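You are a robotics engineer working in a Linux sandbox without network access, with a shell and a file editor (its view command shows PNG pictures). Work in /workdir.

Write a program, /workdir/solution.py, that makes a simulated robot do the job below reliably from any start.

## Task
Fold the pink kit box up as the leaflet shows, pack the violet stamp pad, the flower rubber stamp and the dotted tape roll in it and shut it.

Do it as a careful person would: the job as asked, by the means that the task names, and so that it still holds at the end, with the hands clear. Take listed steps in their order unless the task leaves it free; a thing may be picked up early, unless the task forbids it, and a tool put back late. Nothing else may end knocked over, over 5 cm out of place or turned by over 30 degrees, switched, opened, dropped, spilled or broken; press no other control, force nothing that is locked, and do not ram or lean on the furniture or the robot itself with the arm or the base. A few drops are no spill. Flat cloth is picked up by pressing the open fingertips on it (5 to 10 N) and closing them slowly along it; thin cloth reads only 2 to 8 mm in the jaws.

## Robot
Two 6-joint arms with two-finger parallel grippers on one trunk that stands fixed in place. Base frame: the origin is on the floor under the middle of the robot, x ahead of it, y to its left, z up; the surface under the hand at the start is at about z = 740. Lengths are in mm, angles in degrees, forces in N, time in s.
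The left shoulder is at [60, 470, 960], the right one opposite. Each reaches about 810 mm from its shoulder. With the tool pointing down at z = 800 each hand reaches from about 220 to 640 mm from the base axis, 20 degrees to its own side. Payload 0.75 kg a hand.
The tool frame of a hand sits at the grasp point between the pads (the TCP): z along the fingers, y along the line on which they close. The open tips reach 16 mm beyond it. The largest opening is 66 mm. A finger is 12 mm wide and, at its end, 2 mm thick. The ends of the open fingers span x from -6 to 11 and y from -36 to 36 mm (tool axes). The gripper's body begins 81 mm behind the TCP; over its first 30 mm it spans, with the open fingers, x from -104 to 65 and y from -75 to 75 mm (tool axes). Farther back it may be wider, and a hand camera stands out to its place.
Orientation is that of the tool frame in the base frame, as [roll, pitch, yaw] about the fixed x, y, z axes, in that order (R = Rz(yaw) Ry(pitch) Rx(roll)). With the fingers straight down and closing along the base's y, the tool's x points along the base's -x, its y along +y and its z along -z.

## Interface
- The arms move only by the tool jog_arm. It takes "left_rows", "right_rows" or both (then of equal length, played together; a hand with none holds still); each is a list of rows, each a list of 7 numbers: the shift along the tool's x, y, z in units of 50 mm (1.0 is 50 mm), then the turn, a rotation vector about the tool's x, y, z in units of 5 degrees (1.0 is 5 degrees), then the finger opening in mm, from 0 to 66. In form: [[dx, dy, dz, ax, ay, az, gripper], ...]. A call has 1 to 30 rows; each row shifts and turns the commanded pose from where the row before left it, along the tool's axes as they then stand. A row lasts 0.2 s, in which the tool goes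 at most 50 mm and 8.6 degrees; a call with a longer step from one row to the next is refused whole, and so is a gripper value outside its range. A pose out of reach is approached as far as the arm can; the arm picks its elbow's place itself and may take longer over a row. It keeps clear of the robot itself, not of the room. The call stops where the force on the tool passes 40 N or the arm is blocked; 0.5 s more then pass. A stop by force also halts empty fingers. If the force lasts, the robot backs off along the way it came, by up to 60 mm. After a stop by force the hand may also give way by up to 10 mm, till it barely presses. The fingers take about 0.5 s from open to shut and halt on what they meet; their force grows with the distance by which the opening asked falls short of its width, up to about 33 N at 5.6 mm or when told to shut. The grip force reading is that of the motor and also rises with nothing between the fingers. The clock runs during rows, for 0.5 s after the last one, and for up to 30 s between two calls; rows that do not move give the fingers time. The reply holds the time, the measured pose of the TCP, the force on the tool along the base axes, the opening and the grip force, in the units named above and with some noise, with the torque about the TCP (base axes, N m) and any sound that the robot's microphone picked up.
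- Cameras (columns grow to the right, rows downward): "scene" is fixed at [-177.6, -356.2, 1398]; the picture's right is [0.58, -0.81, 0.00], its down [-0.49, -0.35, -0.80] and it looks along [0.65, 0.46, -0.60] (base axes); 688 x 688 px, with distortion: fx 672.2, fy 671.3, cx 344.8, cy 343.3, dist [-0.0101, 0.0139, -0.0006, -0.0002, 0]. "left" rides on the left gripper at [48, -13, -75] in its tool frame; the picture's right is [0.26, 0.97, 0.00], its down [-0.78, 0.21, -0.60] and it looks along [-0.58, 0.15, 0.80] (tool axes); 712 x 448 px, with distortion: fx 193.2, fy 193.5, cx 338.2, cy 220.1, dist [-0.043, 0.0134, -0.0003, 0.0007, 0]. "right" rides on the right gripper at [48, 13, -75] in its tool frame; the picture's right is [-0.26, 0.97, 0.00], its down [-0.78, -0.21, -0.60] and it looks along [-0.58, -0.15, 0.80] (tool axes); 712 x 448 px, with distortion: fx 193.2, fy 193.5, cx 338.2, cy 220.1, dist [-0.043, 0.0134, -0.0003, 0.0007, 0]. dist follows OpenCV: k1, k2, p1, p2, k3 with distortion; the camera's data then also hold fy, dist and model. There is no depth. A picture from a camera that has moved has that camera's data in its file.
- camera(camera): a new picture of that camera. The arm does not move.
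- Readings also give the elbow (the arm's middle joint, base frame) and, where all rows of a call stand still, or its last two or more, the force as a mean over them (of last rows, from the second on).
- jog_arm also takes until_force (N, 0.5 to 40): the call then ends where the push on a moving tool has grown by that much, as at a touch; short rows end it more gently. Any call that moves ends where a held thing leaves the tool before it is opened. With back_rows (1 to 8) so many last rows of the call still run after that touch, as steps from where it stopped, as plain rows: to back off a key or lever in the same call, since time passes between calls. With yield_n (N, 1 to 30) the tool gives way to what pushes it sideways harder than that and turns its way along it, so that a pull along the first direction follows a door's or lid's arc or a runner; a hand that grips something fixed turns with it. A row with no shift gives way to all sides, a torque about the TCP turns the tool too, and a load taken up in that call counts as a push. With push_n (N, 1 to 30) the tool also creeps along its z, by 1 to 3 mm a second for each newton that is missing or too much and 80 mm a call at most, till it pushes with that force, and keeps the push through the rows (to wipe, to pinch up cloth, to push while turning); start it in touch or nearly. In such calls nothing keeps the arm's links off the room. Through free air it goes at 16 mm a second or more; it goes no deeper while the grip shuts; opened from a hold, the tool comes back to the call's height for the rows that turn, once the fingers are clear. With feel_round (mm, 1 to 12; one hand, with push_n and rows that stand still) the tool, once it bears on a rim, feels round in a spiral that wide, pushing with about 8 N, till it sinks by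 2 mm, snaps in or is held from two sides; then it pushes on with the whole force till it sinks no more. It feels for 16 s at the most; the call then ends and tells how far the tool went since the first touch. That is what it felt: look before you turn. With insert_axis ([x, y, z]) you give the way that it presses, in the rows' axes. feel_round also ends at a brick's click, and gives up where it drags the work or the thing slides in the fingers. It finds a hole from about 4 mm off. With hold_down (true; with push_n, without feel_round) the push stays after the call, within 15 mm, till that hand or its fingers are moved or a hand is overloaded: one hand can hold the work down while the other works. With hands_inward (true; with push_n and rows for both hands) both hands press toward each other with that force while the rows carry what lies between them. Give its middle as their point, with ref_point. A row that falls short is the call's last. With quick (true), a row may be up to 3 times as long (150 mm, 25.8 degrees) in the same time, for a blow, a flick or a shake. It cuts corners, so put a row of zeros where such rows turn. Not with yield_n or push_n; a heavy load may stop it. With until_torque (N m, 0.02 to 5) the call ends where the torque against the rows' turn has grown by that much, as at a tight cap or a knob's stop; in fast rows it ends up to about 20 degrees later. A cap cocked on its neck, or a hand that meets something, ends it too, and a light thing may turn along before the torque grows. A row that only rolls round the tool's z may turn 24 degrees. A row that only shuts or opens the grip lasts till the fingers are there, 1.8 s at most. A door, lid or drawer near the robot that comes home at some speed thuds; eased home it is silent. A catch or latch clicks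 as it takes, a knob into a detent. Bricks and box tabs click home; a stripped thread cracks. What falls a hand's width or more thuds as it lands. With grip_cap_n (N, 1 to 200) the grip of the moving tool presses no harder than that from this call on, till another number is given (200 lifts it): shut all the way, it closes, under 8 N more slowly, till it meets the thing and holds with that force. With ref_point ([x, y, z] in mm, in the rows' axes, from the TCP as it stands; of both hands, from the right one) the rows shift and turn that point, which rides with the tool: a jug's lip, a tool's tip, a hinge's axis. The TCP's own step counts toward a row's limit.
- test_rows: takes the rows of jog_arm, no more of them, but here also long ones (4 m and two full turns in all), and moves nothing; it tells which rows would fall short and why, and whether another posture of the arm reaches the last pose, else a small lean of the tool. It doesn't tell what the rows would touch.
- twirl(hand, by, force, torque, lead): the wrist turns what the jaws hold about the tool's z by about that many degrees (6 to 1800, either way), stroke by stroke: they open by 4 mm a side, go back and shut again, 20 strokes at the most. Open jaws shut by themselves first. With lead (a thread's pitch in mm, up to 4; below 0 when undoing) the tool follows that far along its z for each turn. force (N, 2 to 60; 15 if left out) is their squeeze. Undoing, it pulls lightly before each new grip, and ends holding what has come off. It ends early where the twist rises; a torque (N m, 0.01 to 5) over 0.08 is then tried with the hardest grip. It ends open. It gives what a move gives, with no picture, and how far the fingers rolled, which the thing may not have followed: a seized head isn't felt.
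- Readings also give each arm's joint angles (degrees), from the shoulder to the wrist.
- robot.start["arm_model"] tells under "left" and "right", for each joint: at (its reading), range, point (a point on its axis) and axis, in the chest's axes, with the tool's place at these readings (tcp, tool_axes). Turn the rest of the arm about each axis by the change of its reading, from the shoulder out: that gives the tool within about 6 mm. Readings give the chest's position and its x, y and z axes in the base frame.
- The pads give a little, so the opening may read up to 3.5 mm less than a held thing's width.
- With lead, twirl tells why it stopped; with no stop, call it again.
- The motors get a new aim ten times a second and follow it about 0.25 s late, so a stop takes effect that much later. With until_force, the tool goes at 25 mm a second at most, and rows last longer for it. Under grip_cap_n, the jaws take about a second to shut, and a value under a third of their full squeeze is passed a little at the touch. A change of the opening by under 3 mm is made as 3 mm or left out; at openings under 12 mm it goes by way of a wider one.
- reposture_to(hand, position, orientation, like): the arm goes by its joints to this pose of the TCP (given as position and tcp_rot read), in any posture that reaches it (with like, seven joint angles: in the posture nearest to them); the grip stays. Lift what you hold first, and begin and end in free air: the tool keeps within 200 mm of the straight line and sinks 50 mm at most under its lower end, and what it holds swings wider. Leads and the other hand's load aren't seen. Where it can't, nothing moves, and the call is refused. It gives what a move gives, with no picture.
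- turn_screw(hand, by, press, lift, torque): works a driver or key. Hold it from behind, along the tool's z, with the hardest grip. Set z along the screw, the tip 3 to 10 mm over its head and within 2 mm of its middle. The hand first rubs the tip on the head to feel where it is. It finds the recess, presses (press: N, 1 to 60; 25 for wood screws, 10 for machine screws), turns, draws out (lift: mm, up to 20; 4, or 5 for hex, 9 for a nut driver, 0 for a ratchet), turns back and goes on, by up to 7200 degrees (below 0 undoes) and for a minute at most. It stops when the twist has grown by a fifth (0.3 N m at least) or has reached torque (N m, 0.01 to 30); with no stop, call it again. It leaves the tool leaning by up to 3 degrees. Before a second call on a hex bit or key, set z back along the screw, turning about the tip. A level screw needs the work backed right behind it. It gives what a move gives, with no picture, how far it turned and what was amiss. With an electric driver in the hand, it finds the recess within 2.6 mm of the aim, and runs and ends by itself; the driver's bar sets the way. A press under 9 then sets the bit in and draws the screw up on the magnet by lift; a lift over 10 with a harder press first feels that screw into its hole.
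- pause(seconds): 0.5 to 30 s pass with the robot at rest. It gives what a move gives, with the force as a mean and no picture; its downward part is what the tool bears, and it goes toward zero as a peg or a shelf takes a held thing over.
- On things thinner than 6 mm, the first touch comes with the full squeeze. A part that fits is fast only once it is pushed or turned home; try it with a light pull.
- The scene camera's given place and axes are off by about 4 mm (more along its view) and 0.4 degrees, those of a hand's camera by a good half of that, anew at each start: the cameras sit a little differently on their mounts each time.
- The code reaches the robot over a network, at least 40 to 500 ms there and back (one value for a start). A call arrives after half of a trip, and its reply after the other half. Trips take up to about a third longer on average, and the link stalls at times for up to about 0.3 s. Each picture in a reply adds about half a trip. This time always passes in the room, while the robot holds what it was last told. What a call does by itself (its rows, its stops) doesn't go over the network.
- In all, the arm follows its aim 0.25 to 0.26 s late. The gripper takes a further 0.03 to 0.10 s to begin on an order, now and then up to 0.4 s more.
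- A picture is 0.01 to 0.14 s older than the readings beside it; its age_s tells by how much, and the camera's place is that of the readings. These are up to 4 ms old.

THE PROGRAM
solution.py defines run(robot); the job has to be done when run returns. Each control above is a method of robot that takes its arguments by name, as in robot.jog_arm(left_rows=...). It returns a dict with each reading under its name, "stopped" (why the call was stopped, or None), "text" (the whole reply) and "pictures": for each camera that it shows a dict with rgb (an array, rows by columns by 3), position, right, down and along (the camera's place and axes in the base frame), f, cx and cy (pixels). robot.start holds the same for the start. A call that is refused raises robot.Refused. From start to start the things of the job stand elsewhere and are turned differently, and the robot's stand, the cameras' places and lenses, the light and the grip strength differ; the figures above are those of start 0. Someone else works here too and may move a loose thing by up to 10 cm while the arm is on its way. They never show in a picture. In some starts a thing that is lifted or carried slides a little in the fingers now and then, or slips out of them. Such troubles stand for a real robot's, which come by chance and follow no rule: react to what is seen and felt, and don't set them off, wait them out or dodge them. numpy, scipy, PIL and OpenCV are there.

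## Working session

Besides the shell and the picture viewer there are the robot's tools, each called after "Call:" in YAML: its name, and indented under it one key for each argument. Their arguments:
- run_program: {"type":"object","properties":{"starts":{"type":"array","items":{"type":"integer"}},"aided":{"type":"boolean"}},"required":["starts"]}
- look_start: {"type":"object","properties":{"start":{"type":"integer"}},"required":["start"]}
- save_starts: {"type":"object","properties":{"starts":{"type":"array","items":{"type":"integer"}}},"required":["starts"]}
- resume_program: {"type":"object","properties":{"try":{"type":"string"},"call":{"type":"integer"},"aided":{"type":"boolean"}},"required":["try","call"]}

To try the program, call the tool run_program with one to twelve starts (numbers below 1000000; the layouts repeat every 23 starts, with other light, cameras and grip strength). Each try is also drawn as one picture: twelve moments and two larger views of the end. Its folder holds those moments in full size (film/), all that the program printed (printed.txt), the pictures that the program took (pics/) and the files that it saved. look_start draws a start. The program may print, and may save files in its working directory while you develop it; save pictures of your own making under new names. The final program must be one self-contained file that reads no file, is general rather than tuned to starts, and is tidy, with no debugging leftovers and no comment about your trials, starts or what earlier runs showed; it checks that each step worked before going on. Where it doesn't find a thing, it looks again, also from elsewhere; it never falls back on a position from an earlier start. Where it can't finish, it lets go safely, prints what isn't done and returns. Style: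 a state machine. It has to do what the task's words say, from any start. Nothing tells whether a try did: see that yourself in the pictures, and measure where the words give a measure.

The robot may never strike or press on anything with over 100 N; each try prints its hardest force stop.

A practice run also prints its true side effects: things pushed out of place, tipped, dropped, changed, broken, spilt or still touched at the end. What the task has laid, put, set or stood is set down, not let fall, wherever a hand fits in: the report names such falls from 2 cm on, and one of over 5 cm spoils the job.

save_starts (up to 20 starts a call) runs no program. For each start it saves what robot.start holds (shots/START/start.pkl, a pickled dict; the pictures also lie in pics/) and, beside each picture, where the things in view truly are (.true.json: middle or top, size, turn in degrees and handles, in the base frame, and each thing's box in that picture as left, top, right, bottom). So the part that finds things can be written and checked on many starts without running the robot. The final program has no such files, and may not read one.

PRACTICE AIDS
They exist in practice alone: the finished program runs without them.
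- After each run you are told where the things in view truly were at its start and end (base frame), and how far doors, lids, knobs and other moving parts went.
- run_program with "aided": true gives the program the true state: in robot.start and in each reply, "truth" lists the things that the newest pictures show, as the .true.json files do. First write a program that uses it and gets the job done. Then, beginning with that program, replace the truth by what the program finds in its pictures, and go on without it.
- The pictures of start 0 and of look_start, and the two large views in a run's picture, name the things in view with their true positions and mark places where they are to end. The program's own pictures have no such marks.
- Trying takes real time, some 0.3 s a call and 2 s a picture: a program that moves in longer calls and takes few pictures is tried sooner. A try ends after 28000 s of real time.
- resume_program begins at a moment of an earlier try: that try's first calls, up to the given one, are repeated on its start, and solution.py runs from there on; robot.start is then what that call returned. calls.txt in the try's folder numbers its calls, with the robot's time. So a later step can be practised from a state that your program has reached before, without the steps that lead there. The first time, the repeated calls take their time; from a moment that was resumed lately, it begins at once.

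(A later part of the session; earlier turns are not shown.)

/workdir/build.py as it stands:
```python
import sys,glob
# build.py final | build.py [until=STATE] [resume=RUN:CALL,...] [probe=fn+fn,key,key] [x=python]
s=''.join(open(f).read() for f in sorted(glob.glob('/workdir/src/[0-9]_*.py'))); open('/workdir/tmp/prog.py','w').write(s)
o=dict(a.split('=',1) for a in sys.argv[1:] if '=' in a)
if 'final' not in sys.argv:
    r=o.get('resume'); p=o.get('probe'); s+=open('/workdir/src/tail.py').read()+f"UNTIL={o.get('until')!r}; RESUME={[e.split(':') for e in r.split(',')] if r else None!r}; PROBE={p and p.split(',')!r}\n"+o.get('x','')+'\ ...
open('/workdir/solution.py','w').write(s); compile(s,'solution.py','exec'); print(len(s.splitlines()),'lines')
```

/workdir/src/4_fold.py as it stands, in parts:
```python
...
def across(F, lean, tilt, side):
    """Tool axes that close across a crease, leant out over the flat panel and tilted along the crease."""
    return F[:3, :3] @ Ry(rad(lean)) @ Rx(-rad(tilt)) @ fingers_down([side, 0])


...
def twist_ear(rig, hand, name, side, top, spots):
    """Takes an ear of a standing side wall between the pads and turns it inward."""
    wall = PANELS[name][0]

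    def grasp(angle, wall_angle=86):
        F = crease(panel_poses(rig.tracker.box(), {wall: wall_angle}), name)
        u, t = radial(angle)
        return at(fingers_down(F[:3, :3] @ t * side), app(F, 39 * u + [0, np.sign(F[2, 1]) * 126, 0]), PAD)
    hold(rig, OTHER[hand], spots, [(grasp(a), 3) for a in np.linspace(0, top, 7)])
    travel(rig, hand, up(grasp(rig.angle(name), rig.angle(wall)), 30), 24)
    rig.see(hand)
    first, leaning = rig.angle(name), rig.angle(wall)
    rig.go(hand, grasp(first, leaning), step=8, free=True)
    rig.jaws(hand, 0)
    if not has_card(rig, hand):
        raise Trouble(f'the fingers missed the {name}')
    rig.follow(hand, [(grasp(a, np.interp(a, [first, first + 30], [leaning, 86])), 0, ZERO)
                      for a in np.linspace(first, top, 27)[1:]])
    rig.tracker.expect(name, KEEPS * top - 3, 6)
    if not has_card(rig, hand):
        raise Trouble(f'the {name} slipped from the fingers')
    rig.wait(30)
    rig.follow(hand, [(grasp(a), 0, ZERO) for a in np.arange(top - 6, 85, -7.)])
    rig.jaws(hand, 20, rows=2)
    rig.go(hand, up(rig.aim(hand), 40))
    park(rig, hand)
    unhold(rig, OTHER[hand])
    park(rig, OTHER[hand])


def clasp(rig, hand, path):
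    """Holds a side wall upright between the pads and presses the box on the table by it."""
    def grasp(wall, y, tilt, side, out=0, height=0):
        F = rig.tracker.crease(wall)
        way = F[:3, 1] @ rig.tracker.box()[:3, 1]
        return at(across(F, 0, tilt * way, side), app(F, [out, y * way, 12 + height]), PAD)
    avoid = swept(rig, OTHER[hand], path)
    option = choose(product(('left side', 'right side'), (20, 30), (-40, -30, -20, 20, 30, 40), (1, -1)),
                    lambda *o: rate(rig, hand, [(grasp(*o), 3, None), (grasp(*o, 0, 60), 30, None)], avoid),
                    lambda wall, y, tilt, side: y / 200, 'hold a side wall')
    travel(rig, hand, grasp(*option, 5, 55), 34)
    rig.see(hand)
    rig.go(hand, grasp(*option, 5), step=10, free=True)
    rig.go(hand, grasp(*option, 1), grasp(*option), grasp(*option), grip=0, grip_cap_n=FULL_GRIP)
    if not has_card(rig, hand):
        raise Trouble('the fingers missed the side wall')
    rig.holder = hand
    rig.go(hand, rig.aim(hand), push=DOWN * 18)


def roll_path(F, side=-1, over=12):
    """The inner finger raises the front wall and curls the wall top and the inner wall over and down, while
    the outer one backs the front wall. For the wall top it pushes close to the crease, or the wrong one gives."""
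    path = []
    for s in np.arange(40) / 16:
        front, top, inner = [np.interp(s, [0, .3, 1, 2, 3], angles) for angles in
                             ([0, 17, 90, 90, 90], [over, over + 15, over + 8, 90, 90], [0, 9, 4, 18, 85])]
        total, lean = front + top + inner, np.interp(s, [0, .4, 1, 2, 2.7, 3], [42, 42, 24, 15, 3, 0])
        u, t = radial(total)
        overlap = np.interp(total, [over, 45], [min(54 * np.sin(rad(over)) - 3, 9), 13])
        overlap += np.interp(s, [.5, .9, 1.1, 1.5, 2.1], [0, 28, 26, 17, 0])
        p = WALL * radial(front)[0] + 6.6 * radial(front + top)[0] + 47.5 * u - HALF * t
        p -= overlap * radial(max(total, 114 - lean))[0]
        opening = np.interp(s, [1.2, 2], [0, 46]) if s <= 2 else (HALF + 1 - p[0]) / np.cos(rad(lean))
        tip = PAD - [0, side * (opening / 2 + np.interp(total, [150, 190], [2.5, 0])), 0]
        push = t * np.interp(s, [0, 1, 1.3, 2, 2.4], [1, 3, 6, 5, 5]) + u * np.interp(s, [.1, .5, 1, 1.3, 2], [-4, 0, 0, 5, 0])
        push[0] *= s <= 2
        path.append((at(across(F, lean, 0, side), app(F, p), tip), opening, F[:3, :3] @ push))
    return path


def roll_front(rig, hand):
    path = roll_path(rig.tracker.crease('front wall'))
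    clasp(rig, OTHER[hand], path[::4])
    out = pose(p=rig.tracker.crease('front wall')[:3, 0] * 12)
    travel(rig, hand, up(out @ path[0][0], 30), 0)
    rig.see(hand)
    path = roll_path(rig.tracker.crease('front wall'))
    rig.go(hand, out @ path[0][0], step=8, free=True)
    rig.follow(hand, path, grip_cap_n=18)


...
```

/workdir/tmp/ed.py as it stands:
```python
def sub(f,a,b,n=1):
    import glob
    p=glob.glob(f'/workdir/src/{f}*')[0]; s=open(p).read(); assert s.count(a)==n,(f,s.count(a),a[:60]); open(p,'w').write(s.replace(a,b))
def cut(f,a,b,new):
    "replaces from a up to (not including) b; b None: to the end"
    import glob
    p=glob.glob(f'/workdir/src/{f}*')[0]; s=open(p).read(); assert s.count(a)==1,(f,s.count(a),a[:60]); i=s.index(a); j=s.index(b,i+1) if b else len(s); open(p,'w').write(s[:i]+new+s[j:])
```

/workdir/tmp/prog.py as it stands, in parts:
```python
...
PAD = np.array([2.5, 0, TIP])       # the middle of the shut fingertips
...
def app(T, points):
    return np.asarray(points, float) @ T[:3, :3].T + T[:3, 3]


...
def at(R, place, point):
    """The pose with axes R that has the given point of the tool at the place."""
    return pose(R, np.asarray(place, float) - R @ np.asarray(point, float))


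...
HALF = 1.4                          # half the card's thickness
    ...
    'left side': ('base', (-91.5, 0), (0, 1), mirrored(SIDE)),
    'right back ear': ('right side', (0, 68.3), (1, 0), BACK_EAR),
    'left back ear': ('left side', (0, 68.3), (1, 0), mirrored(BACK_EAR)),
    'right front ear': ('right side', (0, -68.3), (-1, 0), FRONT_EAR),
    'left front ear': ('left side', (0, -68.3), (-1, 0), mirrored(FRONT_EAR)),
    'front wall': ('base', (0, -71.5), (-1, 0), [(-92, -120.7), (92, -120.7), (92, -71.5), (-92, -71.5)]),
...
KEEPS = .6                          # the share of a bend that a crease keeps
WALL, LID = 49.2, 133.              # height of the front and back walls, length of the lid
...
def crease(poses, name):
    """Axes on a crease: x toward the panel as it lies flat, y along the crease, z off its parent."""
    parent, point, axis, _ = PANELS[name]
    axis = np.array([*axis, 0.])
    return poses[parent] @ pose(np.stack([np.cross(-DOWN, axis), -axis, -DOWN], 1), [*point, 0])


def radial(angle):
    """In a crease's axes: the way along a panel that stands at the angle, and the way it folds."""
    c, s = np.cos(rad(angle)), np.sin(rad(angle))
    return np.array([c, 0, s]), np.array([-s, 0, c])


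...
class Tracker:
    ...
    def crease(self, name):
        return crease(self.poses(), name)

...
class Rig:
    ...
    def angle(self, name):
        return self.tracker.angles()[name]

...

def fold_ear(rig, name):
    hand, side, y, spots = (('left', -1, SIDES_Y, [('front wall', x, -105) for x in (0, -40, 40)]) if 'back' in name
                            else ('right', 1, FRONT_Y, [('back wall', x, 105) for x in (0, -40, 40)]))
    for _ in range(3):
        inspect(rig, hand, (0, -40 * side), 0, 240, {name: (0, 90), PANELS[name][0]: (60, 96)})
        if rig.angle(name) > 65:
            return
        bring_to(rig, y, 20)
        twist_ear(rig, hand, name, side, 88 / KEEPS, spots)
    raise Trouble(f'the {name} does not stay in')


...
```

```bash
cd /workdir && cat > tmp/e.py <<'E'
from ed import *
cut('4','def roll_path','def roll_front','''# The roll of the front: rows since the line before; angles of the front wall, wall top and inner wall; how far
# along the inner wall the fingertip is; the hand's lean and opening; the push across and along the inner wall.
ROLL = np.array([
    (0, 0, 12, 0, 39.3, 42, 0, 1, -4),
    (5, 17, 27, 9, 34.5, 42, 0, 1.6, -2),
    (3, 38, 25, 8, 34.5, 39, 0, 2, 0),
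    (7, 82, 20, 5, 6.5, 26, 0, 3, 0),       # close to the crease, so that it is the wall top that gives
    (3, 90, 27, 5, 8.5, 23, 0, 4, 2),
    (6, 90, 55, 11, 17.5, 20, 0, 6, 4),
    (3, 90, 64, 13, 21, 19, 0, 6, 3),
    (4, 72, 40, 10, 19, 22, 0, 2, 0),       # easing off lets the ears spring back
    (4, 78, 40, 10, 34.5, 22, 46, 2, 0),
    (3, 89, 50, 12, 34.5, 20, 48, 3, 0),
    (4, 89, 68, 12, 34.5, 18, 48, 4, 0),
    (16, 89, 90, 15, 34.5, 15, 44, 4, -1),
    (7, 90, 90, 42, 34.5, 10, 35, 5, -1)])


def roll_path(F, side=-1):
    """The inner finger raises the front wall and curls the wall top and the inner wall over the ears,
    and the outer one backs the front wall."""
    path, rows = [], np.cumsum(ROLL[:, 0])
    for row in np.arange(rows[-1] + 1):
        front, top, inner, reach, lean, opening, *push = [np.interp(row, rows, column) for column in ROLL.T[1:]]
        total = front + top + inner
        u, t = radial(total)
        p = WALL * radial(front)[0] + 6.6 * radial(front + top)[0] + 47.5 * u - HALF * t
        p -= (47.5 - reach) * radial(max(total, 114 - lean))[0]
        tip = PAD - [0, side * (opening / 2 + np.interp(total, [165, 190], [2.5, 0])), 0]
        push = (push[0] * t + push[1] * u) * [total < 195, 1, 1]
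        path.append((at(across(F, lean, 0, side), app(F, p), tip), opening, F[:3, :3] @ push))
    return path


''')
sub('4',"path[::4])","path[::6])")
sub('4',"""    def grasp(wall, y, tilt, side, out=0, height=0):
        F = rig.tracker.crease(wall)""","""    def grasp(y, tilt, side, out=0, height=0):
        F = rig.tracker.crease('left side')""")
sub('4',"product(('left side', 'right side'), (20, 30), (-40","product((20, 30), (-40")
sub('4',"lambda wall, y, tilt, side: y / 200, 'hold a side wall')","lambda y, tilt, side: y / 200, 'hold the side wall')")
sub('4','"""Holds a side wall upright','"""Holds the left side wall upright')
sub('6',"def fold_ear(rig, name):\n",'def fold_ear(rig, name, wanted):\n    """Turns an ear inward until it stays at about the wanted angle."""\n')
sub('6',"if rig.angle(name) > 65:","if rig.angle(name) > wanted - 12:")
sub('6',"88 / KEEPS","wanted / KEEPS")
for n,w in ('right back',88),('left back',88),('right front',77),('left front',88): sub('6',f"(fold_ear, '{n} ear')",f"(fold_ear, '{n} ear', {w})")
sub('4',"np.arange(top - 6, 85, -7.)","np.arange(top - 6, KEEPS * top - 3, -7.)")
E
cd tmp && python3 e.py && cd .. && python3 build.py until='fold the left wing' resume=047_start7:507,047_start1:342 probe=roll_front,front,inner,top,side x='TRIES=1; CHUNK=4'
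```

```text
1962 lines
```

Call:
resume_program:
  try: "047_start1"
  call: 342
  aided: true

```text
start 1: the program ran to its end; ended at 1047 s after 115 calls; force stops 0; side effects: none; picture: runs/052_start1/film.png
truly, at the start (base frame, mm): pink kit box middle [416.0, 83.0, 741.0], turned 1.0 degrees; violet stamp pad middle [397.0, -254.0, 748.0], turned 99.0 degrees; pink kit box inside top [416.0, 84.0, 743.0], turned 1.0 degrees; flower rubber stamp middle [592.0, -123.0, 749.0], turned -104.0 degrees; dotted tape roll middle [618.0, -196.0, 749.0], turned 80.0 degrees; pink kit box left side middle [300.0, 80.0, 741.0], turned to 0.0 degrees (shut 90.0, open 0.0); pink kit box left back ear middle [298.0, 175.0, 741.0], turned to 0.0 degrees (shut 90.0, open 0.0); pink kit box back wall middle [414.0, 179.0, 741.0], turned to -0.0 degrees (shut 90.0, open 0.0); pink kit box left front ear middle [303.0, -18.0, 741.0], turned to -0.0 degrees (shut 90.0, open 0.0); pink kit box left lid wing middle [306.0, 270.0, 741.0], turned to 0.0 degrees (shut 90.0, open 0.0); pink kit box front wall middle [419.0, -14.0, 741.0], turned to -0.0 degrees (shut 90.0, open 0.0); pink kit box lid middle [412.0, 270.0, 741.0], turned to -0.0 degrees (shut 90.0, open 0.0); pink kit box wall top middle [420.0, -42.0, 741.0], turned to -0.0 degrees (shut 90.0, open 0.0); pink kit box right side middle [533.0, 85.0, 741.0], turned to 0.0 degrees (shut 90.0, open 0.0); pink kit box inner wall middle [420.0, -69.0, 741.0], turned to -0.0 degrees (shut 90.0, open 0.0); pink kit box right back ear middle [530.0, 181.0, 741.0], turned to 0.0 degrees (shut 90.0, open 0.0)
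truly, at the end (base frame, mm): pink kit box middle [394.0, -53.0, 742.0], turned -3.0 degrees; violet stamp pad middle [529.0, -315.0, 748.0], turned 1.0 degrees; pink kit box inside top [394.0, -51.0, 743.0], turned -3.0 degrees; flower rubber stamp middle [592.0, -123.0, 749.0], turned -104.0 degrees; dotted tape roll middle [618.0, -196.0, 749.0], turned 80.0 degrees; pink kit box wall top middle [391.0, -121.0, 791.0], turned to 80.5 degrees (shut 90.0, open 0.0); pink kit box inner wall middle [391.0, -118.0, 768.0], turned to 98.5 degrees (shut 90.0, open 0.0); pink kit box front wall middle [390.0, -125.0, 766.0], turned to 89.5 degrees (shut 90.0, open 0.0); pink kit box right front ear middle [453.0, -125.0, 767.0], turned to 89.6 degrees (shut 90.0, open 0.0); pink kit box left front ear middle [328.0, -118.0, 766.0], turned to 89.6 degrees (shut 90.0, open 0.0); pink kit box right side middle [486.0, -58.0, 766.0], turned to 88.7 degrees (shut 90.0, open 0.0); pink kit box left side middle [303.0, -48.0, 766.0], turned to 89.9 degrees (shut 90.0, open 0.0); pink kit box right back ear middle [462.0, 13.0, 767.0], turned to 87.8 degrees (shut 90.0, open 0.0); pink kit box left back ear middle [334.0, 20.0, 766.0], turned to 87.4 degrees (shut 90.0, open 0.0); pink kit box back wall middle [399.0, 43.0, 742.0], turned to -0.0 degrees (shut 90.0, open 0.0); pink kit box lid middle [404.0, 134.0, 742.0], turned to -0.0 degrees (shut 90.0, open 0.0)
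truly, parts that move: pink kit box left side turns from 90 (shut) to 0 (open) degrees: 0 at the start, 0 to 90.2 on the way, 89.9 at the end; pink kit box left back ear turns from 90 (shut) to 0 (open) degrees: 0 at the start, 0 to 87.5 on the way, 87.4 at the end; pink kit box back wall turns from 90 (shut) to 0 (open) degrees: -0 at the start, -0 to 0.2 on the way, -0 at the end; pink kit box left front ear turns from 90 (shut) to 0 (open) degrees: -0 at the start, -0 to 116.7 on the way, 89.6 at the end; pink kit box left lid wing turns from 90 (shut) to 0 (open) degrees: 0 at the start, 0 to 0.1 on the way, 0.1 at the end; pink kit box front wall turns from 90 (shut) to 0 (open) degrees: -0 at the start, -0.1 to 91.6 on the way, 89.5 at the end; pink kit box lid turns from 90 (shut) to 0 (open) degrees: -0 at the start, -0 to -0 on the way, -0 at the end; pink kit box wall top turns from 90 (shut) to 0 (open) degrees: -0 at the start, -0 to 97.7 on the way, 80.5 at the end
```

```bash
cd /workdir; cut -c1-100 $(ls -d runs/0* | tail -1)/dev.txt | tail -n +11 | head -22
```

```text
393  P 16 fw=83 iw=12 lfe=89 ls=90 rfe=88 rs=76 wt=13 r:F[-7, -8, 3]m[-1, -1, 0]g0
396  P 20 fw=91 iw=12 lfe=107 ls=90 rfe=94 rs=76 wt=17 r:F[-8, -14, 3]m[-2, -4, -2]g0
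399  P 24 fw=92 iw=15 lfe=117 ls=90 rfe=96 rs=76 wt=24 r:F[-9, -17, 7]m[1, -9, -2]g0
402  P 28 fw=92 iw=16 lfe=117 ls=90 rfe=106 rs=81 wt=56 r:F[-9, -17, 11]m[2, -10, -2]g0
405  P 32 fw=73 iw=11 lfe=89 ls=90 rfe=88 rs=77 wt=30 r:F[8, 6, -4]m[-4, -1, -3]g0
408  P 36 fw=82 iw=11 lfe=89 ls=90 rfe=88 rs=77 wt=30 r:F[7, 7, -4]m[-5, -1, -3]g46
411  P 40 fw=91 iw=17 lfe=90 ls=90 rfe=102 rs=78 wt=48 r:F[-7, -9, 4]m[-4, -3, -2]g49
414  P 44 fw=91 iw=21 lfe=94 ls=90 rfe=106 rs=83 wt=61 r:F[-7, -8, 7]m[-4, -4, -1]g49
417  P 48 fw=91 iw=21 lfe=94 ls=90 rfe=107 rs=85 wt=68 r:F[-6, -8, 8]m[-4, -3, -1]g46
420  P 52 fw=91 iw=21 lfe=94 ls=90 rfe=108 rs=89 wt=77 r:F[-9, -9, 8]m[-4, -4, -2]g46
423  P 56 fw=91 iw=21 lfe=94 ls=90 rfe=107 rs=92 wt=83 r:F[-7, -8, 8]m[-3, -4, -2]g46
426  P 60 fw=91 iw=22 lfe=94 ls=90 rfe=107 rs=92 wt=83 r:F[-6, -9, 11]m[-1, -2, 3]g43
429  P 64 fw=91 iw=28 lfe=96 ls=90 rfe=105 rs=92 wt=81 r:F[-7, -9, 16]m[0, 3, 9]g39
432  P 68 fw=91 iw=36 lfe=96 ls=90 rfe=103 rs=92 wt=78 r:F[-9, -9, 19]m[0, 3, 11]g37
433 STOP stopped in row 3 (right hand): the held thing left the tool; the comma
434 STOP stopped in row 4 (right hand): the held thing left the tool; the comma
445 heard: click, click
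457  insp [391, -60, -3] (394.0, -53.0, -3.0)
457 == fold the left wing  1046
```

```bash
cd /workdir && ls && wc -l src/*.py && cat build.py && nproc && free -g
```

```text
build.py
dev
lib.py
mont.py
pics
runs
shots
solution.py
src
start0
tmp
  261 src/1_geometry.py
  440 src/2_vision.py
  380 src/3_rig.py
  312 src/4_fold.py
  239 src/5_move.py
  231 src/6_job.py
   97 src/tail.py
 1960 total
import sys,glob
# build.py final | build.py [until=STATE] [resume=RUN:CALL,...] [probe=fn+fn,key,key] [x=python]
s=''.join(open(f).read() for f in sorted(glob.glob('/workdir/src/[0-9]_*.py'))); open('/workdir/tmp/prog.py','w').write(s)
o=dict(a.split('=',1) for a in sys.argv[1:] if '=' in a)
if 'final' not in sys.argv:
    r=o.get('resume'); p=o.get('probe'); s+=open('/workdir/src/tail.py').read()+f"UNTIL={o.get('until')!r}; RESUME={[e.split(':') for e in r.split(',')] if r else None!r}; PROBE={p and p.split(',')!r}\n"+o.get('x','')+'\n'
open('/workdir/solution.py','w').write(s); compile(s,'solution.py','exec'); print(len(s.splitlines()),'lines')
2
               total        used        free      shared  buff/cache   available
Mem:               3           0           3           0           0           3
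Swap:              0           0           0
```

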